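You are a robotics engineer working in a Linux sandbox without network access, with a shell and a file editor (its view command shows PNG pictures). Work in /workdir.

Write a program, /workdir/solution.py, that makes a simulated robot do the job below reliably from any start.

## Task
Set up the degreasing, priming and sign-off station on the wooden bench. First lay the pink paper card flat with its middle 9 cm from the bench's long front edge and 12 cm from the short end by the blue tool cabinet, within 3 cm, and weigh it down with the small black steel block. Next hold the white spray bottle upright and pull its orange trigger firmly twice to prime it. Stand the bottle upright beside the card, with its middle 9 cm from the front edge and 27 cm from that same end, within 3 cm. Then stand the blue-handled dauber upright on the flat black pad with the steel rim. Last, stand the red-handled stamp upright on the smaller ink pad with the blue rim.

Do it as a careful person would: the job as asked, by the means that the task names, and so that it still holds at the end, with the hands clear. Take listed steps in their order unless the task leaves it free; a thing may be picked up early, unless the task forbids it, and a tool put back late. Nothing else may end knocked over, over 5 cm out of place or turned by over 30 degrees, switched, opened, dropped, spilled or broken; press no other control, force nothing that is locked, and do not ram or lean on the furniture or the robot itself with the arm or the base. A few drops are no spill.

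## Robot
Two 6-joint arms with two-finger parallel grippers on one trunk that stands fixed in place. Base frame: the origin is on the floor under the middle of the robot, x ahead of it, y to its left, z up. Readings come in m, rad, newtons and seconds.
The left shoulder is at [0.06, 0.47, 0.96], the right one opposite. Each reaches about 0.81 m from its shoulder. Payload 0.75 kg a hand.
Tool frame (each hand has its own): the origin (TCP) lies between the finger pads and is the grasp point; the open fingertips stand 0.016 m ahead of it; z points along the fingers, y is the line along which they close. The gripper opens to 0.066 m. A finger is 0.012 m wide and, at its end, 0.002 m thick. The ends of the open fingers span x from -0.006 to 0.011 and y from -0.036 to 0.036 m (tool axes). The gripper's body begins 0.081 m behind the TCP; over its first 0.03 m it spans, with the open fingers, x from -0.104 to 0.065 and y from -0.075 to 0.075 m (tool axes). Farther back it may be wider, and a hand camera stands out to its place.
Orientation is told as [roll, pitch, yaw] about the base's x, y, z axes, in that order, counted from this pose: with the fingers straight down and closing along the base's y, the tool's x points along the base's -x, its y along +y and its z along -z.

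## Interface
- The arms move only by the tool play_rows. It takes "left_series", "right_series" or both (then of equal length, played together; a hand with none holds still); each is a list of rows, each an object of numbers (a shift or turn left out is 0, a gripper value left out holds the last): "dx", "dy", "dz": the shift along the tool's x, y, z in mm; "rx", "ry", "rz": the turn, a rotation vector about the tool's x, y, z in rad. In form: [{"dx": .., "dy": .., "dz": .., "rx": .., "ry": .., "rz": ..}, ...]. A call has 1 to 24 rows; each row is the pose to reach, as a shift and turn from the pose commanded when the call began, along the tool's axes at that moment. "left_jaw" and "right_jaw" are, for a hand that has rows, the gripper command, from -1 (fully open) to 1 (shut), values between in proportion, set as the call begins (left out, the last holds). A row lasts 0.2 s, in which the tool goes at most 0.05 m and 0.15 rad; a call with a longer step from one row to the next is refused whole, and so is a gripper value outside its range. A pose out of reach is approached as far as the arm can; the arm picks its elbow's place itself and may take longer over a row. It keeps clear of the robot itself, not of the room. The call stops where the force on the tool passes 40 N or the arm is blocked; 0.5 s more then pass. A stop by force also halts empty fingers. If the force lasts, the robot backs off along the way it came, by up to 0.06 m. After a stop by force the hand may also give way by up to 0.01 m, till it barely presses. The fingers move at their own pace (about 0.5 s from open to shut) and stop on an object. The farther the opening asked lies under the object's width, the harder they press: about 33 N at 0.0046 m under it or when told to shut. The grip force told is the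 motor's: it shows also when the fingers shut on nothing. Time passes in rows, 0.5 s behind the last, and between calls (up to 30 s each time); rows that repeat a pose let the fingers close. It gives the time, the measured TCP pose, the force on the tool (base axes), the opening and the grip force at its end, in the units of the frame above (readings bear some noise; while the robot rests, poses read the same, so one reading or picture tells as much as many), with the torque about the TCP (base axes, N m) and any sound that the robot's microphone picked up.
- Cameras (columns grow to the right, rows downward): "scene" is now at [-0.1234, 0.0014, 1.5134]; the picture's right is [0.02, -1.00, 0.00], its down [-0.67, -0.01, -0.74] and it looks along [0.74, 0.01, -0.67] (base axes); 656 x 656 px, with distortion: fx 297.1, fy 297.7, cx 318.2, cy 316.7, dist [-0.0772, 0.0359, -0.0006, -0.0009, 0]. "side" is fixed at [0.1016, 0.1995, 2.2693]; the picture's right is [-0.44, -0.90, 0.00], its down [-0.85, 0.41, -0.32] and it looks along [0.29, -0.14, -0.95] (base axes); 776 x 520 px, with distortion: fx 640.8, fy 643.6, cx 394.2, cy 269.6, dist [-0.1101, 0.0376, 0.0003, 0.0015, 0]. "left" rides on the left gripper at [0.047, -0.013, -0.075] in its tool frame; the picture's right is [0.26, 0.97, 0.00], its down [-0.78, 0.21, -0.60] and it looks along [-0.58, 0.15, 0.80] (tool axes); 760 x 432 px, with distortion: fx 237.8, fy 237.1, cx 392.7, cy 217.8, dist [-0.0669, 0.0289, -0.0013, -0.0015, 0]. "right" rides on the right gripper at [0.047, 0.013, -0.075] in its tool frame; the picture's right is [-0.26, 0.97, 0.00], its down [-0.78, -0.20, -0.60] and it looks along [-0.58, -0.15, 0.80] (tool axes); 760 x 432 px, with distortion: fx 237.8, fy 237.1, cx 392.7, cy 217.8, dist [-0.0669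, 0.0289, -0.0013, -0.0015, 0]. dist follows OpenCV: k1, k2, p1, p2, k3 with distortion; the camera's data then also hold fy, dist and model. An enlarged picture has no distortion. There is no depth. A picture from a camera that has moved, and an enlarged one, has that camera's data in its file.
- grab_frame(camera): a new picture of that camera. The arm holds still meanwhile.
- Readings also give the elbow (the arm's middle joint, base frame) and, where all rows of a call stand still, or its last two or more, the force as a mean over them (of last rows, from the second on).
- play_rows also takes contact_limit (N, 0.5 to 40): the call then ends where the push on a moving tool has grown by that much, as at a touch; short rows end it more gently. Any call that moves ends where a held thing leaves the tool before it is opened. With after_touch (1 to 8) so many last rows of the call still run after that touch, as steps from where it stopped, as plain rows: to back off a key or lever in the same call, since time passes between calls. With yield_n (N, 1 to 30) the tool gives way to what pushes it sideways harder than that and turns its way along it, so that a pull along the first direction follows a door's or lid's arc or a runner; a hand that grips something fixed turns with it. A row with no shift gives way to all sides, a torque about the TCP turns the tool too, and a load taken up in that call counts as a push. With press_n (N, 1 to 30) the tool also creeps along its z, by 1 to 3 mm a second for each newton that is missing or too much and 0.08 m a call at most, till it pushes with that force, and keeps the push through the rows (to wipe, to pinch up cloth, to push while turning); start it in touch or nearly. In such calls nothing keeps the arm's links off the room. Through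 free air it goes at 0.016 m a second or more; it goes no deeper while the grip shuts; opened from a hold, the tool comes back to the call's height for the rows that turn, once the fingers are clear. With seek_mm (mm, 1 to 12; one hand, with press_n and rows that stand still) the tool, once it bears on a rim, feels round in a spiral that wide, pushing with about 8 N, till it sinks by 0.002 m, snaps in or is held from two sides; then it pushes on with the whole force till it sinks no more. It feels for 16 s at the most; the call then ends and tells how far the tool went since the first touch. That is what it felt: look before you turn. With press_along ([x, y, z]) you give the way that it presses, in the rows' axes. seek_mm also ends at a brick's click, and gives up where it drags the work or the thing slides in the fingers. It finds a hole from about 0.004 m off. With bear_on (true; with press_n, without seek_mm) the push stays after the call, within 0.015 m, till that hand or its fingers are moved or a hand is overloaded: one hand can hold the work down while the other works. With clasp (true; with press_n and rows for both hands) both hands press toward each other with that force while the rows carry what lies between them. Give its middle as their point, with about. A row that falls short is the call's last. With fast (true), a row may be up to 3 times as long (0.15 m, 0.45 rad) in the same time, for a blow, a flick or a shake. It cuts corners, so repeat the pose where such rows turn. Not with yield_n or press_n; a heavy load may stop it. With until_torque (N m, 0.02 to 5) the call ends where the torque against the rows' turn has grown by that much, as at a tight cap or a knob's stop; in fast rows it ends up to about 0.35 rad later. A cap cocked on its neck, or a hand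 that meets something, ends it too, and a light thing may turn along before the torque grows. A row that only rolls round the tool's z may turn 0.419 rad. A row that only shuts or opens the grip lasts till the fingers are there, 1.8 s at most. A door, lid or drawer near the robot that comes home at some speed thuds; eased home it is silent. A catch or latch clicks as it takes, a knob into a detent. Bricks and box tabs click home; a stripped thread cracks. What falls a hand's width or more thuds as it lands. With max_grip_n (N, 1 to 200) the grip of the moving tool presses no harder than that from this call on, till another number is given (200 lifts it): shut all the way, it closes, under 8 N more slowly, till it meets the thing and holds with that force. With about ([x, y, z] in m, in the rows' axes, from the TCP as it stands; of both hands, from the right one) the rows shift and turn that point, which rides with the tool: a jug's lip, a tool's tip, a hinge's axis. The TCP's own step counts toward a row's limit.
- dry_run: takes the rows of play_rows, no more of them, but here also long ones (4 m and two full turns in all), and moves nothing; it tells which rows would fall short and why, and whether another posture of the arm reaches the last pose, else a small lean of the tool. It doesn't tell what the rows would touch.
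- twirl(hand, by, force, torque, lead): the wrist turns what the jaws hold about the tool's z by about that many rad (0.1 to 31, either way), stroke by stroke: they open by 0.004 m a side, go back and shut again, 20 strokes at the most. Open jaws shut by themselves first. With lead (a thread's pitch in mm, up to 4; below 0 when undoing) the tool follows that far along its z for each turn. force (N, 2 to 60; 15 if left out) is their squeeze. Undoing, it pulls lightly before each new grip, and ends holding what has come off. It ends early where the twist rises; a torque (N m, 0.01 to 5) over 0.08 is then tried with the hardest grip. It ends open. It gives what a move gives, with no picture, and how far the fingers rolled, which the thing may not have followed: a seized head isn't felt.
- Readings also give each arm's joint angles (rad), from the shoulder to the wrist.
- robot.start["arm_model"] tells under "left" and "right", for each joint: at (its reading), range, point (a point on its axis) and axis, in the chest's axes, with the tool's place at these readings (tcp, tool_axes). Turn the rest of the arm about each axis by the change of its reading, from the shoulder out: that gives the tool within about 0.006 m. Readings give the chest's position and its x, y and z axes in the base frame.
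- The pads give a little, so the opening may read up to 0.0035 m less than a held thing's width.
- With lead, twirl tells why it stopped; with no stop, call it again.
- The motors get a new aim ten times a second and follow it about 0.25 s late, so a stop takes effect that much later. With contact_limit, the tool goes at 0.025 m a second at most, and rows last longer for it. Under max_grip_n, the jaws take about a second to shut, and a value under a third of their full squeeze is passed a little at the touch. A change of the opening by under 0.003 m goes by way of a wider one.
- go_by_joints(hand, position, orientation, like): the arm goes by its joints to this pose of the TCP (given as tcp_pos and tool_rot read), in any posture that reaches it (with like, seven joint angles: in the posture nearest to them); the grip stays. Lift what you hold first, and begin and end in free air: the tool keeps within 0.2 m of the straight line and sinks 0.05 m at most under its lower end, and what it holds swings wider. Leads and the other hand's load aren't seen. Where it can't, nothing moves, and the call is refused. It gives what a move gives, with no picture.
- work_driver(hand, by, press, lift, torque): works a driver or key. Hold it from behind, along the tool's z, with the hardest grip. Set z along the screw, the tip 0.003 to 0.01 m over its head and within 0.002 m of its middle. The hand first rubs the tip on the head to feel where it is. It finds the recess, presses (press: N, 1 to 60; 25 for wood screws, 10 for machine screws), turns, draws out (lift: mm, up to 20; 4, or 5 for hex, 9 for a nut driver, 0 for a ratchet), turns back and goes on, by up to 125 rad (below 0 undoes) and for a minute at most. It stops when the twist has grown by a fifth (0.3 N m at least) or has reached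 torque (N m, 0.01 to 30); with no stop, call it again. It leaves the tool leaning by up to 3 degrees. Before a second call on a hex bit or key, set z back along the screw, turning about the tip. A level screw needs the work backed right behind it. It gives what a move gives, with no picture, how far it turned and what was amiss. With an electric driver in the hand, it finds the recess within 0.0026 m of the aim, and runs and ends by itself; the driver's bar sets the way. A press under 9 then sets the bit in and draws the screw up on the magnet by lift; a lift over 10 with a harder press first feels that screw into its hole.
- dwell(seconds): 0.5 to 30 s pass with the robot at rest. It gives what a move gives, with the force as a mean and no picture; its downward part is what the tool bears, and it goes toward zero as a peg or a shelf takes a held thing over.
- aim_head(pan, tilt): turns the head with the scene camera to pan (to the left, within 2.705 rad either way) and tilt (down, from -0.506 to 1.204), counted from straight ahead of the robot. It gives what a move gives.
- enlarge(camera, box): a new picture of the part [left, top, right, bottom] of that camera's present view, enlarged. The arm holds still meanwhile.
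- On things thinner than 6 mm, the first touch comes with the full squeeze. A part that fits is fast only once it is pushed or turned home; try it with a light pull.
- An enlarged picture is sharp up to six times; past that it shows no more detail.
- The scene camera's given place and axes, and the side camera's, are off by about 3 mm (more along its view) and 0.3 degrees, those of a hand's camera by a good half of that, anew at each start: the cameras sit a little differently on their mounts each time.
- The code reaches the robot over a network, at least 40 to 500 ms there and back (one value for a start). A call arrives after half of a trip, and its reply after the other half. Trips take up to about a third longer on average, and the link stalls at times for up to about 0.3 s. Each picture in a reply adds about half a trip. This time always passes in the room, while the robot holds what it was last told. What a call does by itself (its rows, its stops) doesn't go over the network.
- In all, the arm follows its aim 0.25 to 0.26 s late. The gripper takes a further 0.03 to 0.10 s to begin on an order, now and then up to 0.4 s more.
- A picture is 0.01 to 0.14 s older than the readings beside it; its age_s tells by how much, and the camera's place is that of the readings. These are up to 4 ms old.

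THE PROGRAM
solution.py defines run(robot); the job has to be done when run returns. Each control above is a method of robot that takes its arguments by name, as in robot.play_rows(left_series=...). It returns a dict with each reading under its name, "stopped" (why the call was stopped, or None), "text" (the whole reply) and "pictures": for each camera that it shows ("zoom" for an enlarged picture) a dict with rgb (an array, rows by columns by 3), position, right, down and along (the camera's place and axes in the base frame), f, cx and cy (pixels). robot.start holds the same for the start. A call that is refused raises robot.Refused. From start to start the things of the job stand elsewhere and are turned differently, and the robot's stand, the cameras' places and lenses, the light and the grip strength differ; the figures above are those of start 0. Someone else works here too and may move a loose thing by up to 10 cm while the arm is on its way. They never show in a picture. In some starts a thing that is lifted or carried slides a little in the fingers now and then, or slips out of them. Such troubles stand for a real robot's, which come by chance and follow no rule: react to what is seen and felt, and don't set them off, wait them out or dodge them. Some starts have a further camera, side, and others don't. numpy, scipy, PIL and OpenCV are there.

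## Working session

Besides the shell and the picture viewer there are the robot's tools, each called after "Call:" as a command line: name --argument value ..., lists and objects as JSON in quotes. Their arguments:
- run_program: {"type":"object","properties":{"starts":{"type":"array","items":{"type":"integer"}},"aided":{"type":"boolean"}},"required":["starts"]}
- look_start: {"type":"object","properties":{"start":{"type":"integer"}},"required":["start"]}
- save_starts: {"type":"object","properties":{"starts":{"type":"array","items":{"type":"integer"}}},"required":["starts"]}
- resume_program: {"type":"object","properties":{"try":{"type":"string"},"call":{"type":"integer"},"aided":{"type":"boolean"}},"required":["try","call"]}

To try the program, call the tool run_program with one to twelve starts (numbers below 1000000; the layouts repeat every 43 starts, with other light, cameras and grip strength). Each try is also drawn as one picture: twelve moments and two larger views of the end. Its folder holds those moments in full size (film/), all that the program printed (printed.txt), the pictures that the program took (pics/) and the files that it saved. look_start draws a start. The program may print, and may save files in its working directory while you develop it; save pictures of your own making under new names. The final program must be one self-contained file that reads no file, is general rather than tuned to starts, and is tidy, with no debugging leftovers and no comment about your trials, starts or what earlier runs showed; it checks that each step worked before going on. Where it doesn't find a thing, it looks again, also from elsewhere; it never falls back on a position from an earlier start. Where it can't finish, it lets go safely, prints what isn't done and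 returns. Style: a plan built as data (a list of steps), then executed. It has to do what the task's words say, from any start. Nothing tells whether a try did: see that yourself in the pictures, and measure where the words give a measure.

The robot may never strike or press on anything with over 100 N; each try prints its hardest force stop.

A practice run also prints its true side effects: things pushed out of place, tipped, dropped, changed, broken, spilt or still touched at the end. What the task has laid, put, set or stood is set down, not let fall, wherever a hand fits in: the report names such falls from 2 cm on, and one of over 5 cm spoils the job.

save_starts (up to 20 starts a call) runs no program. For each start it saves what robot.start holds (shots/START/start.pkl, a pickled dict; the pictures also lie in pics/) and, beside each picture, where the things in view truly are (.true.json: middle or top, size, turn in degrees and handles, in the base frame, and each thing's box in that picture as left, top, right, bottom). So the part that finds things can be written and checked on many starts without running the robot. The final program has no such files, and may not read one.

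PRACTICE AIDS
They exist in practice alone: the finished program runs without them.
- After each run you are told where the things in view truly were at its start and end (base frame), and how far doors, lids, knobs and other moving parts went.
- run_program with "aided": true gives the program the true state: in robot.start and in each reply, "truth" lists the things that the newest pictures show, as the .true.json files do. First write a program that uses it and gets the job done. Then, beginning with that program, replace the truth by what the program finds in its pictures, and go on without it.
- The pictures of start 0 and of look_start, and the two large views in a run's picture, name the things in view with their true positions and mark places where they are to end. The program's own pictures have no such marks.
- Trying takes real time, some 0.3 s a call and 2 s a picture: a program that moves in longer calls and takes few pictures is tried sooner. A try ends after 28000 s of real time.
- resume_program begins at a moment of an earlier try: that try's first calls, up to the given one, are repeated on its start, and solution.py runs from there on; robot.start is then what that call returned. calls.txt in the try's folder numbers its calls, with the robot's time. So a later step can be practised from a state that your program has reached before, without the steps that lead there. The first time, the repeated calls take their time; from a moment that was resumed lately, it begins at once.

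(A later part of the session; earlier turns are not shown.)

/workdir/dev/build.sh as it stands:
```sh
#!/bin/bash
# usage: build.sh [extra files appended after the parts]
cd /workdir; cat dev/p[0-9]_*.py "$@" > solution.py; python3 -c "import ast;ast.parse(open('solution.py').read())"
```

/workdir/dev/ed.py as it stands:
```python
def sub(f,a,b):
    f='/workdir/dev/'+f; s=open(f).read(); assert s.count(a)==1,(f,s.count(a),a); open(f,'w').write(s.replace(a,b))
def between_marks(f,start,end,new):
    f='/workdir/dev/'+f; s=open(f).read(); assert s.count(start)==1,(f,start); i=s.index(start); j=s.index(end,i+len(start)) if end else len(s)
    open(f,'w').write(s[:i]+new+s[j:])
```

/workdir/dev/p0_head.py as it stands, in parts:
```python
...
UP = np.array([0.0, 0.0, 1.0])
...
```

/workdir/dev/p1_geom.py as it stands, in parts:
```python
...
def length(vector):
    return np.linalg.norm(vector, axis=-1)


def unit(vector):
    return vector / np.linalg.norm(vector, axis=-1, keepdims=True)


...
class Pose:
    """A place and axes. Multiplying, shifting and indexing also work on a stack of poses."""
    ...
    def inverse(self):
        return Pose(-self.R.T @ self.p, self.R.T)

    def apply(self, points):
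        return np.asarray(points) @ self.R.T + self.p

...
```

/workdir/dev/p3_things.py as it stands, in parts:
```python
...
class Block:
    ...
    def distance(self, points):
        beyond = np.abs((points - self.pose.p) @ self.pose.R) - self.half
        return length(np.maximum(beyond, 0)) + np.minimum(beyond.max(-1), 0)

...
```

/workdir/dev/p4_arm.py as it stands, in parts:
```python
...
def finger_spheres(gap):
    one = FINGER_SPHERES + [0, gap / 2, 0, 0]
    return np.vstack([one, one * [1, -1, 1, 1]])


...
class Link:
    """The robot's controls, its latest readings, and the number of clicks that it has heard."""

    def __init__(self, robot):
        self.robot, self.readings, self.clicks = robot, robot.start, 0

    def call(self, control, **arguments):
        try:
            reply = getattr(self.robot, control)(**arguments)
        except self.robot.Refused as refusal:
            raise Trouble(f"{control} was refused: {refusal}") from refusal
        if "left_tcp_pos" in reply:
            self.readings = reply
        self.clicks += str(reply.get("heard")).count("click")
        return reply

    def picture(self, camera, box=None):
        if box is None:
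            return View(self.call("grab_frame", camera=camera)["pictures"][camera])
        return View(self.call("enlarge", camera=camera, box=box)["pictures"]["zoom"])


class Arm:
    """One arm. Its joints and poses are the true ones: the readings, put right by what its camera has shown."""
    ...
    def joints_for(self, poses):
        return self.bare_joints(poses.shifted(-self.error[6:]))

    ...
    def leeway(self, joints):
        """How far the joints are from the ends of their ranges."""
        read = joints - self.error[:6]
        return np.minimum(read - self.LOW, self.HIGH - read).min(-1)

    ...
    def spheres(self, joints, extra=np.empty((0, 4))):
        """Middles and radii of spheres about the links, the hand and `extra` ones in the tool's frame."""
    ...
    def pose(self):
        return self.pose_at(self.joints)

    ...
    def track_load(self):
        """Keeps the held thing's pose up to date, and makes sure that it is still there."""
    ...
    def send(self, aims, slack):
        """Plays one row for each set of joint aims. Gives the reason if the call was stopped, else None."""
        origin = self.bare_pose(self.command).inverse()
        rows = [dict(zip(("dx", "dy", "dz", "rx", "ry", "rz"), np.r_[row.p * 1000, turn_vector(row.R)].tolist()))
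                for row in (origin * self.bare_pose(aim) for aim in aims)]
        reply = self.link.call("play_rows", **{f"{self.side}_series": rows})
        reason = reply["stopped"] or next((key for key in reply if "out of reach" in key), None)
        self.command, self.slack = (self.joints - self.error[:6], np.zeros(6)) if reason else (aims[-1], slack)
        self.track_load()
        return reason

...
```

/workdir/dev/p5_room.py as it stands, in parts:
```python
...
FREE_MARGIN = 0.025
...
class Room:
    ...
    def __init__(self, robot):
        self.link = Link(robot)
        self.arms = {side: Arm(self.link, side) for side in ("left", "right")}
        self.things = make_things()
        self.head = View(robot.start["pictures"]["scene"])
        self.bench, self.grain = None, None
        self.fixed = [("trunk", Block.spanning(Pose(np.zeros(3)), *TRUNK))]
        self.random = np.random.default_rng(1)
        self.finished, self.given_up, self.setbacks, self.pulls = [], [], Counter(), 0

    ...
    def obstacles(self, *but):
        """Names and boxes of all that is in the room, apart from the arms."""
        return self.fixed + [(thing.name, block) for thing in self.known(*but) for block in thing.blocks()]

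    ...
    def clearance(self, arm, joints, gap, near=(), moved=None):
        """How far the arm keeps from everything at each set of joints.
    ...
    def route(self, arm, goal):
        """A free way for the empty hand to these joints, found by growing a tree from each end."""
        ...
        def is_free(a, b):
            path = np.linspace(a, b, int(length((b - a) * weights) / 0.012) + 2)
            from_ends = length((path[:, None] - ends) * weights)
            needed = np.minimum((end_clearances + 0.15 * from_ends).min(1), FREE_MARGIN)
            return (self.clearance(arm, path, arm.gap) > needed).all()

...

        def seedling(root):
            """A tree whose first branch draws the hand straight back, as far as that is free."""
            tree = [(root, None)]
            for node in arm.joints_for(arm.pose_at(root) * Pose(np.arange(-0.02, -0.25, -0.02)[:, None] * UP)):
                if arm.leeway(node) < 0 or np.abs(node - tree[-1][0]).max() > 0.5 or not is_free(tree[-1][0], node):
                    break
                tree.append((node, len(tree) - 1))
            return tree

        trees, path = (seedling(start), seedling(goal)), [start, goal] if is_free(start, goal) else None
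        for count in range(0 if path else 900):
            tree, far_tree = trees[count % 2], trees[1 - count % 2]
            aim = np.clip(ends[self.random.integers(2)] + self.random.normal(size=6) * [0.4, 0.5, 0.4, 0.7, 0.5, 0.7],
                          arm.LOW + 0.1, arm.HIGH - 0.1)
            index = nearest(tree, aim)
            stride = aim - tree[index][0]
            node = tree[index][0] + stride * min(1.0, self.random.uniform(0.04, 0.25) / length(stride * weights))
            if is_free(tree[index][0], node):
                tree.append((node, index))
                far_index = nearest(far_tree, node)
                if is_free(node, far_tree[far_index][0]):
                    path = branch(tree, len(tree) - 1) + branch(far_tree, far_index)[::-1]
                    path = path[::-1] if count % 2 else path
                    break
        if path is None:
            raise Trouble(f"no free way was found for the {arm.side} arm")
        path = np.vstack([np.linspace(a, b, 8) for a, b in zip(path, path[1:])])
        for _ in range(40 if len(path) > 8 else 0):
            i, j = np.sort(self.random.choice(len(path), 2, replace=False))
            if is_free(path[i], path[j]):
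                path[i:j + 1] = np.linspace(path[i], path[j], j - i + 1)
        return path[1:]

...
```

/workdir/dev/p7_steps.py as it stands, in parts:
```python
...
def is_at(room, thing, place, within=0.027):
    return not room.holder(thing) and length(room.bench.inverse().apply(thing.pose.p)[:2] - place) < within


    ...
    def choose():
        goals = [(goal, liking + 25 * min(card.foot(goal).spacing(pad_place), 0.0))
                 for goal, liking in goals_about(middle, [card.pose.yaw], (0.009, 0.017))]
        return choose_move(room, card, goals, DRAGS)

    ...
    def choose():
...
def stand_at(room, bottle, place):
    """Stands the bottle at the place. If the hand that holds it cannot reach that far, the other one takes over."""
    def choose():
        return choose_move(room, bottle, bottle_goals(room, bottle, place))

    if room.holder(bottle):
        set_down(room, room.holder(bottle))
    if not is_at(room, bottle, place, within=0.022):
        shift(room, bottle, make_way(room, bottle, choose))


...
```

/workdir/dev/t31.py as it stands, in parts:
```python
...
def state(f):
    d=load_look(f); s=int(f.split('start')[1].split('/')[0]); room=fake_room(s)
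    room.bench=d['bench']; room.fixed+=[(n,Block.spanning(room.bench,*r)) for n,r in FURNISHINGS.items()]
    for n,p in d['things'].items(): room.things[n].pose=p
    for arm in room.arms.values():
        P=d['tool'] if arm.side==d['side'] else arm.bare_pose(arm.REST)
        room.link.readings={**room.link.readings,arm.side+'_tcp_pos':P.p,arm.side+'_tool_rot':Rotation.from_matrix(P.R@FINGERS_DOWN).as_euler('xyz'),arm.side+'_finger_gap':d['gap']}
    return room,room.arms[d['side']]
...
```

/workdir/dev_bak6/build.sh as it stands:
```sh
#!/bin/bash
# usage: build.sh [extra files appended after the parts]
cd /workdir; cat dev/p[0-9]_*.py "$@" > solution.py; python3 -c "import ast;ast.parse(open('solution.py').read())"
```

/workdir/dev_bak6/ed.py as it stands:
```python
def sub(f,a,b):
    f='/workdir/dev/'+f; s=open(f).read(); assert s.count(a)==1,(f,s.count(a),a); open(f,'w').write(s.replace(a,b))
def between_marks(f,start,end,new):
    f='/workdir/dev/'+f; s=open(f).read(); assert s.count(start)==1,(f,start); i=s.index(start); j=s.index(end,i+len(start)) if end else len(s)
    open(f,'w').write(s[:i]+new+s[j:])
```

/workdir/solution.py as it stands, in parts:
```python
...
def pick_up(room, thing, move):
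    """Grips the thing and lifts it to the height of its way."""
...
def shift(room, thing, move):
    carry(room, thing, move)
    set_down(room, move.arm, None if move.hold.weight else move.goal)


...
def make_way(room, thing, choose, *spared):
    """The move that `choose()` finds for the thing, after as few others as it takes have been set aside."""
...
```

```bash
cd /workdir; cat > /tmp/a.py <<'EOF'
src=open('/workdir/dev/t31.py').read().split("if __name__")[0]; exec(src)
room,arm=state('/workdir/runs/029_start146/look157.pkl')
def who(j):
    m,r=arm.spheres(j,finger_spheres(arm.gap)); out=[]
    for n,b in room.obstacles():
        d=b.distance(m[0])-r; out.append((round(d.min(),3),n,int(d.argmin())))
    return sorted(out)[:3]
P=arm.pose; print(room.bench.inverse().apply(P.p),P.R[:,2],arm.joints)
for d in np.arange(0,0.25,0.02):
    j=arm.joints_for((P*Pose(-UP*d))[None])[0]
    print(round(d,2),j.round(2),round(arm.leeway(j),2),who(j))
print({n:room.bench.inverse().apply(t.pose.p).round(3) for n,t in room.things.items()})
EOF
python3 /tmp/a.py
```

```text
[0.22356805 0.20107114 0.09699711] [ 0.20797158  0.89640907 -0.39140592] [0.57078447 0.80313479 0.93587648 1.16540869 0.77338474 1.75499445]
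0.0 [0.57 0.8  0.94 1.17 0.77 1.75] 0.35 [(0.018, 'stamp', 37), (0.026, 'oven dial', 13), (0.029, 'bench', 21)]
0.02 [0.55 0.74 1.03 1.2  0.78 1.7 ] 0.41 [(0.02, 'oven handle', 18), (0.034, 'oven dial', 13), (0.036, 'stamp', 26)]
0.04 [0.52 0.68 1.11 1.22 0.8  1.66] 0.47 [(0.009, 'oven handle', 18), (0.045, 'bench', 21), (0.046, 'oven dial', 13)]
0.06 [0.5  0.62 1.19 1.24 0.82 1.63] 0.53 [(0.001, 'oven handle', 18), (0.052, 'bench', 21), (0.056, 'oven', 18)]
0.08 [0.47 0.57 1.25 1.25 0.84 1.6 ] 0.58 [(-0.004, 'oven handle', 18), (0.06, 'oven', 18), (0.062, 'bench', 21)]
0.1 [0.44 0.52 1.31 1.26 0.86 1.58] 0.63 [(0.007, 'oven handle', 18), (0.065, 'oven', 18), (0.073, 'bench', 21)]
0.12 [0.41 0.48 1.36 1.26 0.89 1.56] 0.67 [(0.023, 'oven handle', 36), (0.074, 'oven', 18), (0.078, 'cabinet', 25)]
0.14 [0.38 0.43 1.4  1.26 0.92 1.55] 0.7 [(0.026, 'oven handle', 33), (0.067, 'cabinet', 21), (0.084, 'oven', 18)]
0.16 [0.35 0.39 1.44 1.26 0.95 1.54] 0.73 [(0.034, 'oven handle', 31), (0.05, 'cabinet', 21), (0.097, 'oven', 18)]
0.18 [0.31 0.35 1.47 1.25 0.98 1.53] 0.76 [(0.035, 'cabinet', 21), (0.043, 'oven handle', 29), (0.111, 'oven', 18)]
0.2 [0.27 0.31 1.5  1.25 1.02 1.53] 0.8 [(0.022, 'cabinet', 21), (0.052, 'oven handle', 26), (0.118, 'oven', 27)]
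0.22 [0.24 0.28 1.53 1.24 1.05 1.53] 0.8 [(0.013, 'cabinet', 21), (0.062, 'oven handle', 26), (0.125, 'oven', 27)]
0.24 [0.2  0.25 1.55 1.23 1.09 1.53] 0.76 [(0.012, 'cabinet', 21), (0.076, 'oven handle', 26), (0.134, 'oven', 26)]
{'card': array([0.092, 0.12 , 0.   ]), 'bottle': array([0.108, 0.258, 0.   ]), 'stamp': array([0.232, 0.243, 0.013]), 'dauber': array([0.115, 0.501, 0.019]), 'ink pad': array([0.231, 0.241, 0.   ]), 'primer pad': array([0.112, 0.5  , 0.   ]), 'block': array([0.095, 0.124, 0.001])}
```

```bash
cd /workdir; python3 - <<'EOF'
exec(open('/workdir/dev/ed.py').read())
between_marks('p5_room.py','        def seedling(root):','        trees, path = (seedling','''        def seedling(root):
            """A tree whose first branch leads from a narrow place out into the open."""
            tree = [(root, None)]
            for _ in range(20):
                trials = tree[-1][0] + 0.02 * unit(self.random.normal(size=(80, 6))) / weights
                space = np.minimum(self.clearance(arm, trials, arm.gap), 2 * FREE_MARGIN) * (arm.leeway(trials) > 0)
                node = trials[np.argmax(space - 0.2 * length((trials - arm.REST) * weights))]
                if is_free(tree[-1][0], node):
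                    tree.append((node, len(tree) - 1))
            return tree

''')
sub('p5_room.py','''        trees, path = (seedling(start), seedling(goal)), [start, goal] if is_free(start, goal) else None
        for count in range(0 if path else 900):
''','''        if is_free(start, goal):
            return np.linspace(start, goal, 8)[1:]
        trees, path = (seedling(start), seedling(goal)), None
        for count in range(600):
''')
sub('p5_room.py','for _ in range(40 if len(path) > 8 else 0):','for _ in range(40):')
EOF
sed -n '/def route/,/return path/p' dev/p5_room.py; python3 dev/t31.py 12 runs/029_start146;  python3 dev/t31.py 3 runs/025_start123 runs/025_start131 runs/026_start142 runs/029_start144 runs/026_start136
```

```text
    def route(self, arm, goal):
        """A free way for the empty hand to these joints, found by growing a tree from each end."""
        start, weights = arm.joints, np.array([0.5, 0.5, 0.4, 0.15, 0.2, 0.08])
        ends = np.array([start, goal])
        end_clearances = np.minimum(self.clearance(arm, ends, arm.gap) - 0.003, FREE_MARGIN)

        def is_free(a, b):
            path = np.linspace(a, b, int(length((b - a) * weights) / 0.012) + 2)
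            from_ends = length((path[:, None] - ends) * weights)
            needed = np.minimum((end_clearances + 0.15 * from_ends).min(1), FREE_MARGIN)
            return (self.clearance(arm, path, arm.gap) > needed).all()

        def branch(tree, index):
            return [] if index is None else branch(tree, tree[index][1]) + [tree[index][0]]

        def nearest(tree, joints):
            return int(np.argmin([length((node - joints) * weights) for node, _ in tree]))

        def seedling(root):
            """A tree whose first branch leads from a narrow place out into the open."""
            tree = [(root, None)]
            for _ in range(20):
                trials = tree[-1][0] + 0.02 * unit(self.random.normal(size=(80, 6))) / weights
                space = np.minimum(self.clearance(arm, trials, arm.gap), 2 * FREE_MARGIN) * (arm.leeway(trials) > 0)
                node = trials[np.argmax(space - 0.2 * length((trials - arm.REST) * weights))]
                if is_free(tree[-1][0], node):
                    tree.append((node, len(tree) - 1))
            return tree

        if is_free(start, goal):
            return np.linspace(start, goal, 8)[1:]
        trees, path = (seedling(start), seedling(goal)), None
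        for count in range(600):
            tree, far_tree = trees[count % 2], trees[1 - count % 2]
            aim = np.clip(ends[self.random.integers(2)] + self.random.normal(size=6) * [0.4, 0.5, 0.4, 0.7, 0.5, 0.7],
                          arm.LOW + 0.1, arm.HIGH - 0.1)
            index = nearest(tree, aim)
            stride = aim - tree[index][0]
            node = tree[index][0] + stride * min(1.0, self.random.uniform(0.04, 0.25) / length(stride * weights))
            if is_free(tree[index][0], node):
                tree.append((node, index))
                far_index = nearest(far_tree, node)
                if is_free(node, far_tree[far_index][0]):
                    path = branch(tree, len(tree) - 1) + branch(far_tree, far_index)[::-1]
                    path = path[::-1] if count % 2 else path
                    break
        if path is None:
            raise Trouble(f"no free way was found for the {arm.side} arm")
        path = np.vstack([np.linspace(a, b, 8) for a, b in zip(path, path[1:])])
        for _ in range(40):
            i, j = np.sort(self.random.choice(len(path), 2, replace=False))
            if is_free(path[i], path[j]):
                path[i:j + 1] = np.linspace(path[i], path[j], j - i + 1)
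        return path[1:]
runs/029_start146 0.0183 1.5 1.6 1.2 1.2 1.3 1.7 1.6 1.4 1.3 1.6 1.8 1.7
runs/025_start123 0.0163 1.5 1.6 1.5
runs/025_start131 0.0243 1.7 1.7 1.5
runs/026_start142 0.012 1.5 1.2 4.3
runs/029_start144 0.0194 1.3 1.4 1.2
runs/026_start136 0.0189 1.5 1.6 1.4
```

```bash
cd /workdir; python3 - <<'EOF'
exec(open('/workdir/dev/ed.py').read())
# both arms' aims are reset by a stop
sub('p4_arm.py','''    """The robot's controls, its latest readings, and the number of clicks that it has heard."""

    def __init__(self, robot):
        self.robot, self.readings, self.clicks = robot, robot.start, 0
''','''    """The robot's controls, its arms, its latest readings, and the number of clicks that it has heard."""

    def __init__(self, robot):
        self.robot, self.readings, self.clicks = robot, robot.start, 0
        self.arms = {side: Arm(self, side) for side in ("left", "right")}
''')
sub('p5_room.py','''        self.arms = {side: Arm(self.link, side) for side in ("left", "right")}
''','''        self.arms = self.link.arms
''')
EOF
grep -n "stopped" runs/029_start146/trace.txt | cut -c1-600; grep -rh "out of reach" runs/*/trace.txt | cut -c1-400 | head -5; grep -rh "stopped" runs/0[12]*/trace.txt | grep -v "40 N" | cut -c1-300 | head
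```

```text
143:[85] play r 4  t 137.0 F [5.3, -0.4, 1.8] gap 0.0044 0.4 stopped in row 4 (right hand): the force on the tool passed its limit at 40 N (the readings are from after the stop); the commanded pose is now the measured one {'heard': 'click', 'stopped in row 4 (right hand)': 'the force on the tool passed its limit at 40 N (the readings are from after the stop); the commanded pose is now the measured one'}
[69] TROUBLE the left arm was stopped: left hand out of reach, approached as far as the arm can
[66] TROUBLE the left arm was stopped: left hand out of reach, approached as far as the arm can
    raise Trouble(f"the {self.side} arm was stopped: {reason}")
[69] TROUBLE the left arm was stopped: left hand out of reach, approached as far as the arm can
[66] TROUBLE the left arm was stopped: left hand out of reach, approached as far as the arm can
[171] play r 6  t 326.8 F [-13.1, -3.8, -1.7] gap 0.0 18.5 stopped in row 1 (right hand): the held thing left the tool; the commanded pose is now the measured one {'stopped in row 1 (right hand)': 'the held thing left the tool; the commanded pose is now the measured one'}
[171] TROUBLE the right arm was stopped: stopped in row 1 (right hand): the held thing left the tool; the commanded pose is now the measured one
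[168] play r 2  t 238.4 F [1.7, 1.4, 0.8] gap 0.0 16.4 stopped in row 1 (right hand): the held thing left the tool; the commanded pose is now the measured one {'stopped in row 1 (right hand)': 'the held thing left the tool; the commanded pose is now the measured one'}
```

```bash
cd /workdir; cat > /tmp/b.py <<'EOF'
src=open('/workdir/dev/t31.py').read().split("if __name__")[0]; exec(src)
W=np.array([0.5,0.5,0.4,0.15,0.2,0.08])
for run in ['029_start146','025_start123','026_start142','029_start144','025_start122']:
    room,arm=state(sorted(glob.glob(f'/workdir/runs/{run}/look*.pkl'))[-1]); o=[]
    for seed in range(3):
        room.random=np.random.default_rng(seed); p=np.vstack([arm.joints,room.route(arm,arm.REST)])
        d=np.diff(p,axis=0)*W; n=length(d); u=d[n>1e-9]/n[n>1e-9,None]
        o.append((round(n.sum()/length((p[-1]-p[0])*W),2),int((np.sum(u[1:]*u[:-1],1)<0.5).sum()),round(room.clearance(arm,p,arm.gap).min(),3)))
    print(run,o)
EOF
python3 /tmp/b.py
```

```text
029_start146 [(1.06, 0, 0.018), (1.1, 2, 0.018), (1.12, 0, 0.018)]
025_start123 [(1.03, 0, 0.016), (1.08, 3, 0.016), (1.03, 1, 0.016)]
026_start142 [(1.23, 4, 0.012), (1.11, 2, 0.012), (1.16, 3, 0.012)]
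029_start144 [(1.05, 0, 0.019), (1.08, 5, 0.019), (1.12, 4, 0.019)]
025_start122 [(1.03, 0, 0.022), (1.06, 3, 0.022), (1.02, 1, 0.022)]
```

```bash
cd /workdir; python3 - <<'EOF'
exec(open('/workdir/dev/ed.py').read())
sub('p4_arm.py','''        self.command, self.slack = (self.joints - self.error[:6], np.zeros(6)) if reason else (aims[-1], slack)
        self.track_load()
''','''        self.command, self.slack = aims[-1], slack
        for arm in self.link.arms.values():
            if reply["stopped"] or (reason and arm is self):
                arm.command, arm.slack = arm.joints - arm.error[:6], np.zeros(6)
        self.track_load()
''')
sub('p4_arm.py','''        """Plays one row for each set of joint aims. Gives the reason if the call was stopped, else None."""
''','''        """Plays one row for each set of joint aims. Gives the reason if the call was stopped, else None.

        A stop sets the aims of both arms to where they are.
        """
''')
EOF
grep -n "carry(\|shift(room" dev/p6_handle.py dev/p7_steps.py
```

```text
dev/p6_handle.py:239:def carry(room, thing, move):
dev/p6_handle.py:285:def shift(room, thing, move):
dev/p6_handle.py:286:    carry(room, thing, move)
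dev/p6_handle.py:355:            shift(room, blocker, way_aside(room, blocker, kept_free))
dev/p7_steps.py:30:            shift(room, thing, way_aside(room, thing, [card.foot(upright(middle, card.pose.yaw))]))
dev/p7_steps.py:52:        shift(room, thing, make_way(room, thing, lambda: choose_move(room, thing, goals)))
dev/p7_steps.py:80:    shift(room, thing, make_way(room, thing, choose, base))
dev/p7_steps.py:133:    carry(room, bottle, move)
dev/p7_steps.py:171:        shift(room, bottle, make_way(room, bottle, choose))
dev/p7_steps.py:216:                shift(room, thing, aside)
```

```bash
cd /workdir; python3 - <<'EOF'
exec(open('/workdir/dev/ed.py').read())
sub('p7_steps.py','''    if not is_at(room, bottle, place, within=0.022):
        shift(room, bottle, make_way(room, bottle, choose))
''','''    if not is_at(room, bottle, place, within=0.02):
        move = make_way(room, bottle, choose)
        pick_up(room, bottle, move)
        with suppress(NoWay):
            move = choose()
        shift(room, bottle, move)
''')
sub('p7_steps.py','''    """Stands the bottle at the place. If the hand that holds it cannot reach that far, the other one takes over."""
''','''    """Stands the bottle at the place. If the hand that holds it cannot reach that far, it is gripped anew.

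    Its way is then planned once more, for the grip that the hand has truly got.
    """
''')
EOF
bash dev/build.sh dev/dbg.py; awk 'length>120' dev/p[0-9]_*.py; python3 -c "import ast;ast.parse(open('solution.py').read())"
```

```text
(no output)
```

Call:
run_program --starts '[146,137,138,147,148,149,150,151,152,153]' --aided true

```text
start 146: the program ran to its end; ended at 262 s after 150 calls; force stops 0; side effects: none; picture: runs/030_start146/film.png
truly, at the start (base frame, m): index card middle [0.394, 0.008, 0.901], turned -180.0 degrees; fitting bench top top [0.68, 1.0, 0.9], turned -90.0 degrees; setting block middle [0.38, -0.17, 0.912], turned -180.0 degrees; spray bottle middle [0.446, 0.17, 1.035], turned 90.0 degrees; spray bottle trigger middle [0.446, 0.134, 1.125], turned to -0.0 degrees (shut 0.0, open 20.0); primer dauber middle [0.364, 0.448, 0.942], turned 77.0 degrees; primer pad middle [0.448, 0.3, 0.909], turned -140.0 degrees; rubber stamp middle [0.591, -0.165, 0.939], turned -145.0 degrees; ink pad middle [0.563, 0.04, 0.907], turned 57.0 degrees; warming oven door middle [0.661, 0.016, 1.215], turned to 0.0 degrees (shut 0.0, open 110.0); warming oven heat dial middle [0.644, -0.09, 0.972], turned to -0.0 degrees (shut 0.0, open 270.0); measuring jug middle [0.63, 0.39, 0.972], turned 20.0 degrees; right fitting bench drawer middle [0.547, 0.261, 0.777], slid to 0.0 (shut 0.0, open 0.465)
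truly, at the end (base frame, m): index card middle [0.425, -0.08, 0.901], turned 179.0 degrees; fitting bench top top [0.68, 1.0, 0.9], turned -90.0 degrees; setting block middle [0.427, -0.078, 0.915], turned -179.0 degrees; spray bottle middle [0.421, 0.068, 1.035], turned 83.0 degrees; spray bottle trigger middle [0.416, 0.032, 1.125], turned to -0.0 degrees (shut 0.0, open 20.0); primer dauber middle [0.45, 0.301, 0.961], turned 39.0 degrees; primer pad middle [0.448, 0.3, 0.909], turned -140.0 degrees; rubber stamp middle [0.564, 0.043, 0.953], turned -126.0 degrees; ink pad middle [0.563, 0.04, 0.907], turned 57.0 degrees; plastic cup middle [0.45, 0.71, 0.95], turned -180.0 degrees; adhesive nozzle middle [0.59, 0.655, 0.93], turned -180.0 degrees; measuring jug middle [0.63, 0.39, 0.972], turned 20.0 degrees; sponge middle [0.65, 0.55, 0.916]
truly, parts that move: spray bottle trigger turns from 0 (shut) to 20 (open) degrees: -0 at the start, -0 to 20 on the way, -0 at the end; warming oven door turns from 0 (shut) to 110 (open) degrees: 0 at the start, 0 to 0 on the way, 0 at the end; warming oven heat dial turns from 0 (shut) to 270 (open) degrees: -0 at the start, -0 to -0 on the way, -0 at the end; right fitting bench drawer slides from 0 (shut) to 465 (open) mm: 0 at the start, 0 to 0 on the way, 0 at the end; kitchen scale tare button slides from 0 (shut) to 2 (open) mm: -0 at the start, -0 to -0 on the way, -0 at the end
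All steps are done.

start 137: the program ran to its end; ended at 313 s after 187 calls; force stops 0; side effects: none; picture: runs/030_start137/film.png
truly, at the start (base frame, m): index card middle [0.567, -0.18, 0.901], turned -180.0 degrees; fitting bench top top [0.83, 0.75, 0.9], turned -90.0 degrees; setting block middle [0.53, -0.42, 0.912], turned -180.0 degrees; spray bottle middle [0.522, -0.082, 1.035], turned 90.0 degrees; spray bottle trigger middle [0.522, -0.118, 1.125], turned to -0.0 degrees (shut 0.0, open 20.0); primer dauber middle [0.544, 0.274, 0.942], turned 59.0 degrees; primer pad middle [0.572, 0.152, 0.909], turned -117.0 degrees; rubber stamp middle [0.565, -0.301, 0.939], turned 125.0 degrees; ink pad middle [0.733, -0.234, 0.907], turned -83.0 degrees; plastic cup middle [0.6, 0.46, 0.95], turned -180.0 degrees; kitchen scale tare button middle [0.564, 0.625, 0.919], slid to -0.0 (shut 0.0, open 0.002); kitchen scale middle [0.65, 0.68, 0.909], turned -90.0 degrees; adhesive nozzle middle [0.74, 0.405, 0.93], turned -180.0 degrees; adhesive nozzle middle [0.77, 0.485, 0.93], turned -180.0 degrees
truly, at the end (base frame, m): index card middle [0.574, -0.33, 0.901], turned 179.0 degrees; fitting bench top top [0.83, 0.75, 0.9], turned -90.0 degrees; setting block middle [0.578, -0.328, 0.915], turned -179.0 degrees; spray bottle middle [0.575, -0.181, 1.035], turned 88.0 degrees; spray bottle trigger middle [0.574, -0.218, 1.125], turned to -0.0 degrees (shut 0.0, open 20.0); primer dauber middle [0.57, 0.15, 0.961], turned 62.0 degrees; primer pad middle [0.572, 0.152, 0.909], turned -117.0 degrees; rubber stamp middle [0.736, -0.233, 0.953], turned 105.0 degrees; ink pad middle [0.733, -0.234, 0.907], turned -83.0 degrees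; kitchen scale tare button middle [0.564, 0.625, 0.919], slid to -0.0 (shut 0.0, open 0.002); plastic cup middle [0.6, 0.46, 0.95], turned -180.0 degrees
truly, parts that move: spray bottle trigger turns from 0 (shut) to 20 (open) degrees: -0 at the start, -0 to 20 on the way, -0 at the end; kitchen scale tare button slides from 0 (shut) to 2 (open) mm: -0 at the start, -0 to -0 on the way, -0 at the end; warming oven heat dial turns from 0 (shut) to 270 (open) degrees: -0 at the start, -0 to -0 on the way, -0 at the end; warming oven door turns from 0 (shut) to 110 (open) degrees: 0 at the start, 0 to 0 on the way, 0 at the end; right fitting bench drawer slides from 0 (shut) to 465 (open) mm: 0 at the start, 0 to 0 on the way, 0 at the end
Planning anew: the card is not where it was.
All steps are done.

start 138: the program ran to its end; ended at 396 s after 189 calls; force stops 0; side effects: none; picture: runs/030_start138/film.png
truly, at the start (base frame, m): index card middle [0.434, -0.218, 0.901], turned -180.0 degrees; fitting bench top top [0.73, 0.75, 0.9], turned -90.0 degrees; setting block middle [0.43, -0.42, 0.912], turned -180.0 degrees; spray bottle middle [0.427, -0.023, 1.035], turned 90.0 degrees; spray bottle trigger middle [0.427, -0.059, 1.125], turned to -0.0 degrees (shut 0.0, open 20.0); primer dauber middle [0.487, 0.369, 0.942], turned 170.0 degrees; primer pad middle [0.451, 0.137, 0.909], turned -49.0 degrees; rubber stamp middle [0.409, -0.353, 0.939], turned 79.0 degrees; ink pad middle [0.558, -0.408, 0.907], turned -74.0 degrees; plastic cup middle [0.5, 0.46, 0.95], turned -180.0 degrees; kitchen scale tare button middle [0.464, 0.625, 0.919], slid to -0.0 (shut 0.0, open 0.002); adhesive nozzle middle [0.64, 0.405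, 0.93], turned -180.0 degrees; kitchen scale middle [0.55, 0.68, 0.909], turned -90.0 degrees; adhesive nozzle middle [0.67, 0.485, 0.93], turned -180.0 degrees; sponge middle [0.7, 0.3, 0.916]; adhesive nozzle middle [0.745, 0.43, 0.93], turned -180.0 degrees
truly, at the end (base frame, m): index card middle [0.47, -0.317, 0.901], turned -177.0 degrees; fitting bench top top [0.73, 0.75, 0.9], turned -90.0 degrees; setting block middle [0.47, -0.317, 0.915], turned -178.0 degrees; spray bottle middle [0.474, -0.176, 1.035], turned 100.0 degrees; spray bottle trigger middle [0.48, -0.212, 1.125], turned to -0.0 degrees (shut 0.0, open 20.0); primer dauber middle [0.449, 0.137, 0.961], turned 127.0 degrees; primer pad middle [0.451, 0.137, 0.909], turned -49.0 degrees; rubber stamp middle [0.562, -0.406, 0.953], turned 105.0 degrees; ink pad middle [0.56, -0.407, 0.907], turned -74.0 degrees; kitchen scale tare button middle [0.464, 0.625, 0.919], slid to -0.0 (shut 0.0, open 0.002); plastic cup middle [0.5, 0.46, 0.95], turned -180.0 degrees; kitchen scale middle [0.55, 0.68, 0.909], turned -90.0 degrees
truly, parts that move: spray bottle trigger turns from 0 (shut) to 20 (open) degrees: -0 at the start, -0 to 20 on the way, -0 at the end; kitchen scale tare button slides from 0 (shut) to 2 (open) mm: -0 at the start, -0 to -0 on the way, -0 at the end; warming oven door turns from 0 (shut) to 110 (open) degrees: 0 at the start, 0 to 0 on the way, 0 at the end; warming oven heat dial turns from 0 (shut) to 270 (open) degrees: -0 at the start, -0 to -0 on the way, -0 at the end; right fitting bench drawer slides from 0 (shut) to 465 (open) mm: 0 at the start, 0 to 0 on the way, 0 at the end
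All steps are done.

start 147: the program ran to its end; ended at 293 s after 173 calls; force stops 0; side effects: none; picture: runs/030_start147/film.png
truly, at the start (base frame, m): index card middle [0.436, -0.327, 0.901], turned 180.0 degrees; fitting bench top top [0.73, 0.75, 0.9], turned -90.0 degrees; setting block middle [0.4, -0.432, 0.912], turned -89.0 degrees; spray bottle middle [0.481, -0.066, 1.035], turned 90.0 degrees; spray bottle trigger middle [0.481, -0.102, 1.125], turned to -0.0 degrees (shut 0.0, open 20.0); primer dauber middle [0.468, 0.32, 0.942], turned 175.0 degrees; primer pad middle [0.464, 0.054, 0.909], turned -168.0 degrees; rubber stamp middle [0.545, -0.389, 0.939], turned 18.0 degrees; ink pad middle [0.657, -0.312, 0.907], turned -48.0 degrees; plastic cup middle [0.5, 0.46, 0.95], turned 180.0 degrees; kitchen scale tare button middle [0.464, 0.625, 0.919], slid to -0.0 (shut 0.0, open 0.002); warming oven door middle [0.711, -0.234, 1.215], turned to 0.0 degrees (shut 0.0, open 110.0); kitchen scale middle [0.55, 0.68, 0.909], turned -90.0 degrees; adhesive nozzle middle [0.64, 0.405, 0.93], turned 180.0 degrees; warming oven heat dial middle [0.694, -0.34, 0.972], turned to -0.0 degrees (shut 0.0, open 270.0)
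truly, at the end (base frame, m): index card middle [0.472, -0.329, 0.901], turned -180.0 degrees; fitting bench top top [0.73, 0.75, 0.9], turned -90.0 degrees; setting block middle [0.474, -0.328, 0.915], turned -58.0 degrees; spray bottle middle [0.481, -0.172, 1.035], turned 96.0 degrees; spray bottle trigger middle [0.484, -0.208, 1.125], turned to -0.0 degrees (shut 0.0, open 20.0); primer dauber middle [0.464, 0.053, 0.961], turned 179.0 degrees; primer pad middle [0.464, 0.054, 0.909], turned -168.0 degrees; rubber stamp middle [0.652, -0.312, 0.953], turned 64.0 degrees; ink pad middle [0.658, -0.312, 0.907], turned -48.0 degrees; kitchen scale tare button middle [0.464, 0.625, 0.919], slid to -0.0 (shut 0.0, open 0.002); plastic cup middle [0.5, 0.46, 0.95], turned 180.0 degrees; kitchen scale middle [0.55, 0.68, 0.909], turned -90.0 degrees; adhesive nozzle middle [0.64, 0.405, 0.93], turned 180.0 degrees
truly, parts that move: spray bottle trigger turns from 0 (shut) to 20 (open) degrees: -0 at the start, -0 to 20 on the way, -0 at the end; kitchen scale tare button slides from 0 (shut) to 2 (open) mm: -0 at the start, -0 to -0 on the way, -0 at the end; warming oven door turns from 0 (shut) to 110 (open) degrees: 0 at the start, 0 to 0 on the way, 0 at the end; warming oven heat dial turns from 0 (shut) to 270 (open) degrees: -0 at the start, -0 to -0 on the way, -0 at the end; right fitting bench drawer slides from 0 (shut) to 465 (open) mm: 0 at the start, 0 to 0 on the way, 0 at the end
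Planning anew: the card is not where it was.
Planning anew: the ink pad is not where it was.
Planning anew: the ink pad is not where it was.
All steps are done.

start 148: the program ran to its end; ended at 236 s after 142 calls; force stops 0; side effects: none; picture: runs/030_start148/film.png
truly, at the start (base frame, m): index card middle [0.434, -0.173, 0.901], turned -180.0 degrees; fitting bench top top [0.73, 0.85, 0.9], turned -90.0 degrees; setting block middle [0.419, -0.33, 0.912], turned -167.0 degrees; spray bottle middle [0.47, -0.009, 1.035], turned 90.0 degrees; spray bottle trigger middle [0.47, -0.045, 1.125], turned to -0.0 degrees (shut 0.0, open 20.0); primer dauber middle [0.557, 0.414, 0.942], turned -158.0 degrees; primer pad middle [0.462, 0.177, 0.909], turned -148.0 degrees; rubber stamp middle [0.649, -0.264, 0.939], turned 169.0 degrees; ink pad middle [0.659, -0.187, 0.907], turned 12.0 degrees; plastic cup middle [0.5, 0.56, 0.95], turned -180.0 degrees; adhesive nozzle middle [0.64, 0.505, 0.93], turned -180.0 degrees; kitchen scale tare button middle [0.464, 0.725, 0.919], slid to -0.0 (shut 0.0, open 0.002); adhesive nozzle middle [0.67, 0.585, 0.93], turned -180.0 degrees; sponge middle [0.7, 0.4, 0.916]; measuring jug middle [0.68, 0.24, 0.972], turned 20.0 degrees; warming oven door middle [0.711, -0.134, 1.215], turned to 0.0 degrees (shut 0.0, open 110.0)
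truly, at the end (base frame, m): index card middle [0.474, -0.234, 0.901], turned 180.0 degrees; fitting bench top top [0.73, 0.85, 0.9], turned -90.0 degrees; setting block middle [0.473, -0.231, 0.915], turned -179.0 degrees; spray bottle middle [0.468, -0.068, 1.035], turned 91.0 degrees; spray bottle trigger middle [0.469, -0.105, 1.125], turned to -0.0 degrees (shut 0.0, open 20.0); primer dauber middle [0.464, 0.177, 0.961], turned -148.0 degrees; primer pad middle [0.462, 0.177, 0.909], turned -148.0 degrees; rubber stamp middle [0.66, -0.19, 0.953], turned -170.0 degrees; ink pad middle [0.659, -0.187, 0.907], turned 12.0 degrees; plastic cup middle [0.5, 0.56, 0.95], turned -180.0 degrees; kitchen scale tare button middle [0.464, 0.725, 0.919], slid to -0.0 (shut 0.0, open 0.002); adhesive nozzle middle [0.64, 0.505, 0.93], turned -180.0 degrees; kitchen scale middle [0.55, 0.78, 0.909], turned -90.0 degrees
truly, parts that move: spray bottle trigger turns from 0 (shut) to 20 (open) degrees: -0 at the start, -0 to 20 on the way, -0 at the end; kitchen scale tare button slides from 0 (shut) to 2 (open) mm: -0 at the start, -0 to -0 on the way, -0 at the end; warming oven door turns from 0 (shut) to 110 (open) degrees: 0 at the start, 0 to 0 on the way, 0 at the end; warming oven heat dial turns from 0 (shut) to 270 (open) degrees: -0 at the start, -0 to -0 on the way, -0 at the end; right fitting bench drawer slides from 0 (shut) to 465 (open) mm: 0 at the start, 0 to 0 on the way, 0 at the end
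All steps are done.

start 149: the program ran to its end; ended at 292 s after 148 calls; force stops 0; side effects: none; picture: runs/030_start149/film.png
truly, at the start (base frame, m): index card middle [0.427, -0.234, 0.901], turned 180.0 degrees; fitting bench top top [0.73, 0.85, 0.9], turned -90.0 degrees; setting block middle [0.432, -0.33, 0.912], turned 51.0 degrees; spray bottle middle [0.413, -0.063, 1.035], turned 90.0 degrees; spray bottle trigger middle [0.413, -0.099, 1.125], turned to -0.0 degrees (shut 0.0, open 20.0); primer dauber middle [0.461, 0.232, 0.942], turned 133.0 degrees; primer pad middle [0.436, 0.126, 0.909], turned -109.0 degrees; rubber stamp middle [0.66, -0.266, 0.939], turned -51.0 degrees; ink pad middle [0.615, -0.077, 0.907], turned -3.0 degrees; warming oven door middle [0.711, -0.134, 1.215], turned to 0.0 degrees (shut 0.0, open 110.0); warming oven heat dial middle [0.694, -0.24, 0.972], turned to -0.0 degrees (shut 0.0, open 270.0)
truly, at the end (base frame, m): index card middle [0.473, -0.227, 0.901], turned -180.0 degrees; setting block middle [0.477, -0.225, 0.915], turned 60.0 degrees; spray bottle middle [0.473, -0.067, 1.035], turned 102.0 degrees; spray bottle trigger middle [0.48, -0.103, 1.125], turned to -0.0 degrees (shut 0.0, open 20.0); primer dauber middle [0.435, 0.125, 0.961], turned 70.0 degrees; primer pad middle [0.436, 0.126, 0.909], turned -109.0 degrees; rubber stamp middle [0.617, -0.074, 0.953], turned -23.0 degrees; ink pad middle [0.615, -0.077, 0.907], turned -3.0 degrees; plastic cup middle [0.5, 0.56, 0.95], turned 180.0 degrees; kitchen scale tare button middle [0.464, 0.725, 0.919], slid to -0.0 (shut 0.0, open 0.002); kitchen scale middle [0.55, 0.78, 0.909], turned -90.0 degrees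; adhesive nozzle middle [0.64, 0.505, 0.93], turned 180.0 degrees
truly, parts that move: spray bottle trigger turns from 0 (shut) to 20 (open) degrees: -0 at the start, -0 to 20 on the way, -0 at the end; warming oven door turns from 0 (shut) to 110 (open) degrees: 0 at the start, 0 to 0 on the way, 0 at the end; warming oven heat dial turns from 0 (shut) to 270 (open) degrees: -0 at the start, -0 to -0 on the way, -0 at the end; kitchen scale tare button slides from 0 (shut) to 2 (open) mm: -0 at the start, -0 to -0 on the way, -0 at the end; right fitting bench drawer slides from 0 (shut) to 465 (open) mm: 0 at the start, 0 to 0 on the way, 0 at the end
All steps are done.

start 150: the program ran to its end; ended at 378 s after 203 calls; force stops 0; side effects: none; picture: runs/030_start150/film.png
truly, at the start (base frame, m): index card middle [0.47, -0.07, 0.901], turned 180.0 degrees; fitting bench top top [0.73, 0.85, 0.9], turned -90.0 degrees; setting block middle [0.449, -0.323, 0.912], turned 167.0 degrees; spray bottle middle [0.43, 0.047, 1.035], turned 90.0 degrees; spray bottle trigger middle [0.43, 0.011, 1.125], turned to -0.0 degrees (shut 0.0, open 20.0); primer dauber middle [0.425, 0.345, 0.942], turned 118.0 degrees; primer pad middle [0.512, 0.32, 0.909], turned 90.0 degrees; rubber stamp middle [0.601, -0.203, 0.939], turned 109.0 degrees; ink pad middle [0.458, -0.245, 0.907], turned -172.0 degrees
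truly, at the end (base frame, m): index card middle [0.473, -0.217, 0.901], turned 178.0 degrees; fitting bench top top [0.73, 0.85, 0.9], turned -90.0 degrees; setting block middle [0.476, -0.198, 0.915], turned 179.0 degrees; spray bottle middle [0.472, -0.071, 1.035], turned 102.0 degrees; spray bottle trigger middle [0.479, -0.106, 1.125], turned to -0.0 degrees (shut 0.0, open 20.0); primer dauber middle [0.511, 0.316, 0.961], turned 88.0 degrees; primer pad middle [0.512, 0.32, 0.909], turned 90.0 degrees; rubber stamp middle [0.562, 0.011, 0.939], turned 138.0 degrees; ink pad middle [0.461, -0.283, 0.908], turned 177.0 degrees; plastic cup middle [0.5, 0.56, 0.95], turned 180.0 degrees; kitchen scale tare button middle [0.464, 0.725, 0.919], slid to -0.0 (shut 0.0, open 0.002); adhesive nozzle middle [0.64, 0.505, 0.93], turned 180.0 degrees; kitchen scale middle [0.55, 0.78, 0.909], turned -90.0 degrees
truly, parts that move: spray bottle trigger turns from 0 (shut) to 20 (open) degrees: -0 at the start, -0 to 20 on the way, -0 at the end; kitchen scale tare button slides from 0 (shut) to 2 (open) mm: -0 at the start, -0 to -0 on the way, -0 at the end; warming oven heat dial turns from 0 (shut) to 270 (open) degrees: -0 at the start, -0 to -0 on the way, -0 at the end; warming oven door turns from 0 (shut) to 110 (open) degrees: 0 at the start, 0 to 0 on the way, 0 at the end; right fitting bench drawer slides from 0 (shut) to 465 (open) mm: 0 at the start, 0 to 0 on the way, 0 at the end
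Setback: no way was found to move the stamp.
Setback: no way was found to move the stamp.
Setback: no way was found to move the stamp.
Setback: no way was found to move the stamp.
Stopping: there were too many setbacks.
Not done: stand the stamp on the ink pad.

start 151: the program ran to its end; ended at 309 s after 182 calls; force stops 0; side effects: none; picture: runs/030_start151/film.png
truly, at the start (base frame, m): index card middle [0.483, -0.146, 0.901], turned -180.0 degrees; fitting bench top top [0.78, 0.8, 0.9], turned -90.0 degrees; setting block middle [0.521, -0.375, 0.912], turned -5.0 degrees; spray bottle middle [0.524, -0.04, 1.035], turned 90.0 degrees; spray bottle trigger middle [0.524, -0.076, 1.125], turned to -0.0 degrees (shut 0.0, open 20.0); primer dauber middle [0.518, 0.291, 0.942], turned 177.0 degrees; primer pad middle [0.546, 0.121, 0.909], turned 69.0 degrees; rubber stamp middle [0.498, -0.255, 0.939], turned -48.0 degrees; ink pad middle [0.697, -0.296, 0.907], turned 124.0 degrees; plastic cup middle [0.55, 0.51, 0.95], turned -180.0 degrees; kitchen scale tare button middle [0.514, 0.675, 0.919], slid to -0.0 (shut 0.0, open 0.002); adhesive nozzle middle [0.69, 0.455, 0.93], turned -180.0 degrees; adhesive nozzle middle [0.72, 0.535, 0.93], turned -180.0 degrees; kitchen scale middle [0.6, 0.73, 0.909], turned -90.0 degrees; sponge middle [0.75, 0.35, 0.916]
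truly, at the end (base frame, m): index card middle [0.524, -0.278, 0.901], turned 179.0 degrees; fitting bench top top [0.78, 0.8, 0.9], turned -90.0 degrees; setting block middle [0.527, -0.279, 0.915], turned 0.0 degrees; spray bottle middle [0.53, -0.128, 1.035], turned 88.0 degrees; spray bottle trigger middle [0.528, -0.165, 1.125], turned to -0.0 degrees (shut 0.0, open 20.0); primer dauber middle [0.543, 0.119, 0.961], turned 107.0 degrees; primer pad middle [0.546, 0.121, 0.909], turned 69.0 degrees; rubber stamp middle [0.692, -0.295, 0.953], turned -43.0 degrees; ink pad middle [0.697, -0.296, 0.907], turned 124.0 degrees; plastic cup middle [0.55, 0.51, 0.95], turned -180.0 degrees; kitchen scale tare button middle [0.514, 0.675, 0.919], slid to -0.0 (shut 0.0, open 0.002)
truly, parts that move: spray bottle trigger turns from 0 (shut) to 20 (open) degrees: -0 at the start, -0 to 20 on the way, -0 at the end; kitchen scale tare button slides from 0 (shut) to 2 (open) mm: -0 at the start, -0 to -0 on the way, -0 at the end; warming oven heat dial turns from 0 (shut) to 270 (open) degrees: -0 at the start, -0 to -0 on the way, -0 at the end; warming oven door turns from 0 (shut) to 110 (open) degrees: 0 at the start, 0 to 0 on the way, 0 at the end; right fitting bench drawer slides from 0 (shut) to 465 (open) mm: 0 at the start, 0 to 0 on the way, 0 at the end
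All steps are done.

start 152: the program ran to its end; ended at 281 s after 143 calls; force stops 0; side effects: none; picture: runs/030_start152/film.png
truly, at the start (base frame, m): index card middle [0.389, -0.184, 0.901], turned 180.0 degrees; fitting bench top top [0.68, 0.85, 0.9], turned -90.0 degrees; setting block middle [0.42, -0.33, 0.912], turned 142.0 degrees; spray bottle middle [0.413, -0.007, 1.035], turned 90.0 degrees; spray bottle trigger middle [0.413, -0.043, 1.125], turned to -0.0 degrees (shut 0.0, open 20.0); primer dauber middle [0.349, 0.344, 0.942], turned 124.0 degrees; primer pad middle [0.403, 0.135, 0.909], turned 78.0 degrees; rubber stamp middle [0.495, -0.222, 0.939], turned 92.0 degrees; ink pad middle [0.579, -0.118, 0.907], turned -142.0 degrees; warming oven door middle [0.661, -0.134, 1.215], turned to 0.0 degrees (shut 0.0, open 110.0); warming oven heat dial middle [0.644, -0.24, 0.972], turned to -0.0 degrees (shut 0.0, open 270.0); measuring jug middle [0.63, 0.24, 0.972], turned 20.0 degrees
truly, at the end (base frame, m): index card middle [0.407, -0.228, 0.901], turned -180.0 degrees; fitting bench top top [0.68, 0.85, 0.9], turned -90.0 degrees; setting block middle [0.409, -0.226, 0.915], turned 152.0 degrees; spray bottle middle [0.423, -0.074, 1.035], turned 91.0 degrees; spray bottle trigger middle [0.423, -0.11, 1.125], turned to -0.0 degrees (shut 0.0, open 20.0); primer dauber middle [0.403, 0.134, 0.961], turned 78.0 degrees; primer pad middle [0.403, 0.135, 0.909], turned 78.0 degrees; rubber stamp middle [0.58, -0.12, 0.953], turned 53.0 degrees; ink pad middle [0.579, -0.118, 0.907], turned -142.0 degrees; plastic cup middle [0.45, 0.56, 0.95], turned 180.0 degrees; adhesive nozzle middle [0.59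, 0.505, 0.93], turned 180.0 degrees; kitchen scale middle [0.5, 0.78, 0.909], turned -90.0 degrees; adhesive nozzle middle [0.62, 0.585, 0.93], turned 180.0 degrees
truly, parts that move: spray bottle trigger turns from 0 (shut) to 20 (open) degrees: -0 at the start, -0 to 20 on the way, -0 at the end; warming oven door turns from 0 (shut) to 110 (open) degrees: 0 at the start, 0 to 0 on the way, 0 at the end; warming oven heat dial turns from 0 (shut) to 270 (open) degrees: -0 at the start, -0 to -0 on the way, -0 at the end; kitchen scale tare button slides from 0 (shut) to 2 (open) mm: -0 at the start, -0 to -0 on the way, -0 at the end; right fitting bench drawer slides from 0 (shut) to 465 (open) mm: 0 at the start, 0 to 0 on the way, 0 at the end
All steps are done.

start 153: the program ran to its end; ended at 323 s after 168 calls; force stops 0; side effects: none; picture: runs/030_start153/film.png
truly, at the start (base frame, m): index card middle [0.486, -0.182, 0.901], turned 180.0 degrees; fitting bench top top [0.78, 0.9, 0.9], turned -90.0 degrees; setting block middle [0.48, -0.27, 0.912], turned 180.0 degrees; spray bottle middle [0.499, 0.024, 1.035], turned 90.0 degrees; spray bottle trigger middle [0.499, -0.012, 1.125], turned to -0.0 degrees (shut 0.0, open 20.0); primer dauber middle [0.48, 0.445, 0.942], turned 56.0 degrees; primer pad middle [0.528, 0.226, 0.909], turned -30.0 degrees; rubber stamp middle [0.612, -0.116, 0.939], turned -176.0 degrees; ink pad middle [0.676, -0.243, 0.907], turned -105.0 degrees
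truly, at the end (base frame, m): index card middle [0.524, -0.179, 0.901], turned -179.0 degrees; fitting bench top top [0.78, 0.9, 0.9], turned -90.0 degrees; setting block middle [0.528, -0.178, 0.915], turned -180.0 degrees; spray bottle middle [0.529, -0.026, 1.035], turned 76.0 degrees; spray bottle trigger middle [0.52, -0.062, 1.125], turned to -0.0 degrees (shut 0.0, open 20.0); primer dauber middle [0.527, 0.222, 0.961], turned -18.0 degrees; primer pad middle [0.528, 0.226, 0.909], turned -30.0 degrees; rubber stamp middle [0.677, -0.24, 0.953], turned 163.0 degrees; ink pad middle [0.676, -0.243, 0.907], turned -106.0 degrees; plastic cup middle [0.55, 0.61, 0.95], turned 180.0 degrees; kitchen scale tare button middle [0.514, 0.775, 0.919], slid to -0.0 (shut 0.0, open 0.002)
truly, parts that move: spray bottle trigger turns from 0 (shut) to 20 (open) degrees: -0 at the start, -0 to 20 on the way, -0 at the end; kitchen scale tare button slides from 0 (shut) to 2 (open) mm: -0 at the start, -0 to -0 on the way, -0 at the end; warming oven heat dial turns from 0 (shut) to 270 (open) degrees: -0 at the start, -0 to -0 on the way, -0 at the end; warming oven door turns from 0 (shut) to 110 (open) degrees: 0 at the start, 0 to 0 on the way, 0 at the end; right fitting bench drawer slides from 0 (shut) to 465 (open) mm: 0 at the start, 0 to 0 on the way, 0 at the end
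Setback: the bottle has slid down in the fingers.
All steps are done.
```

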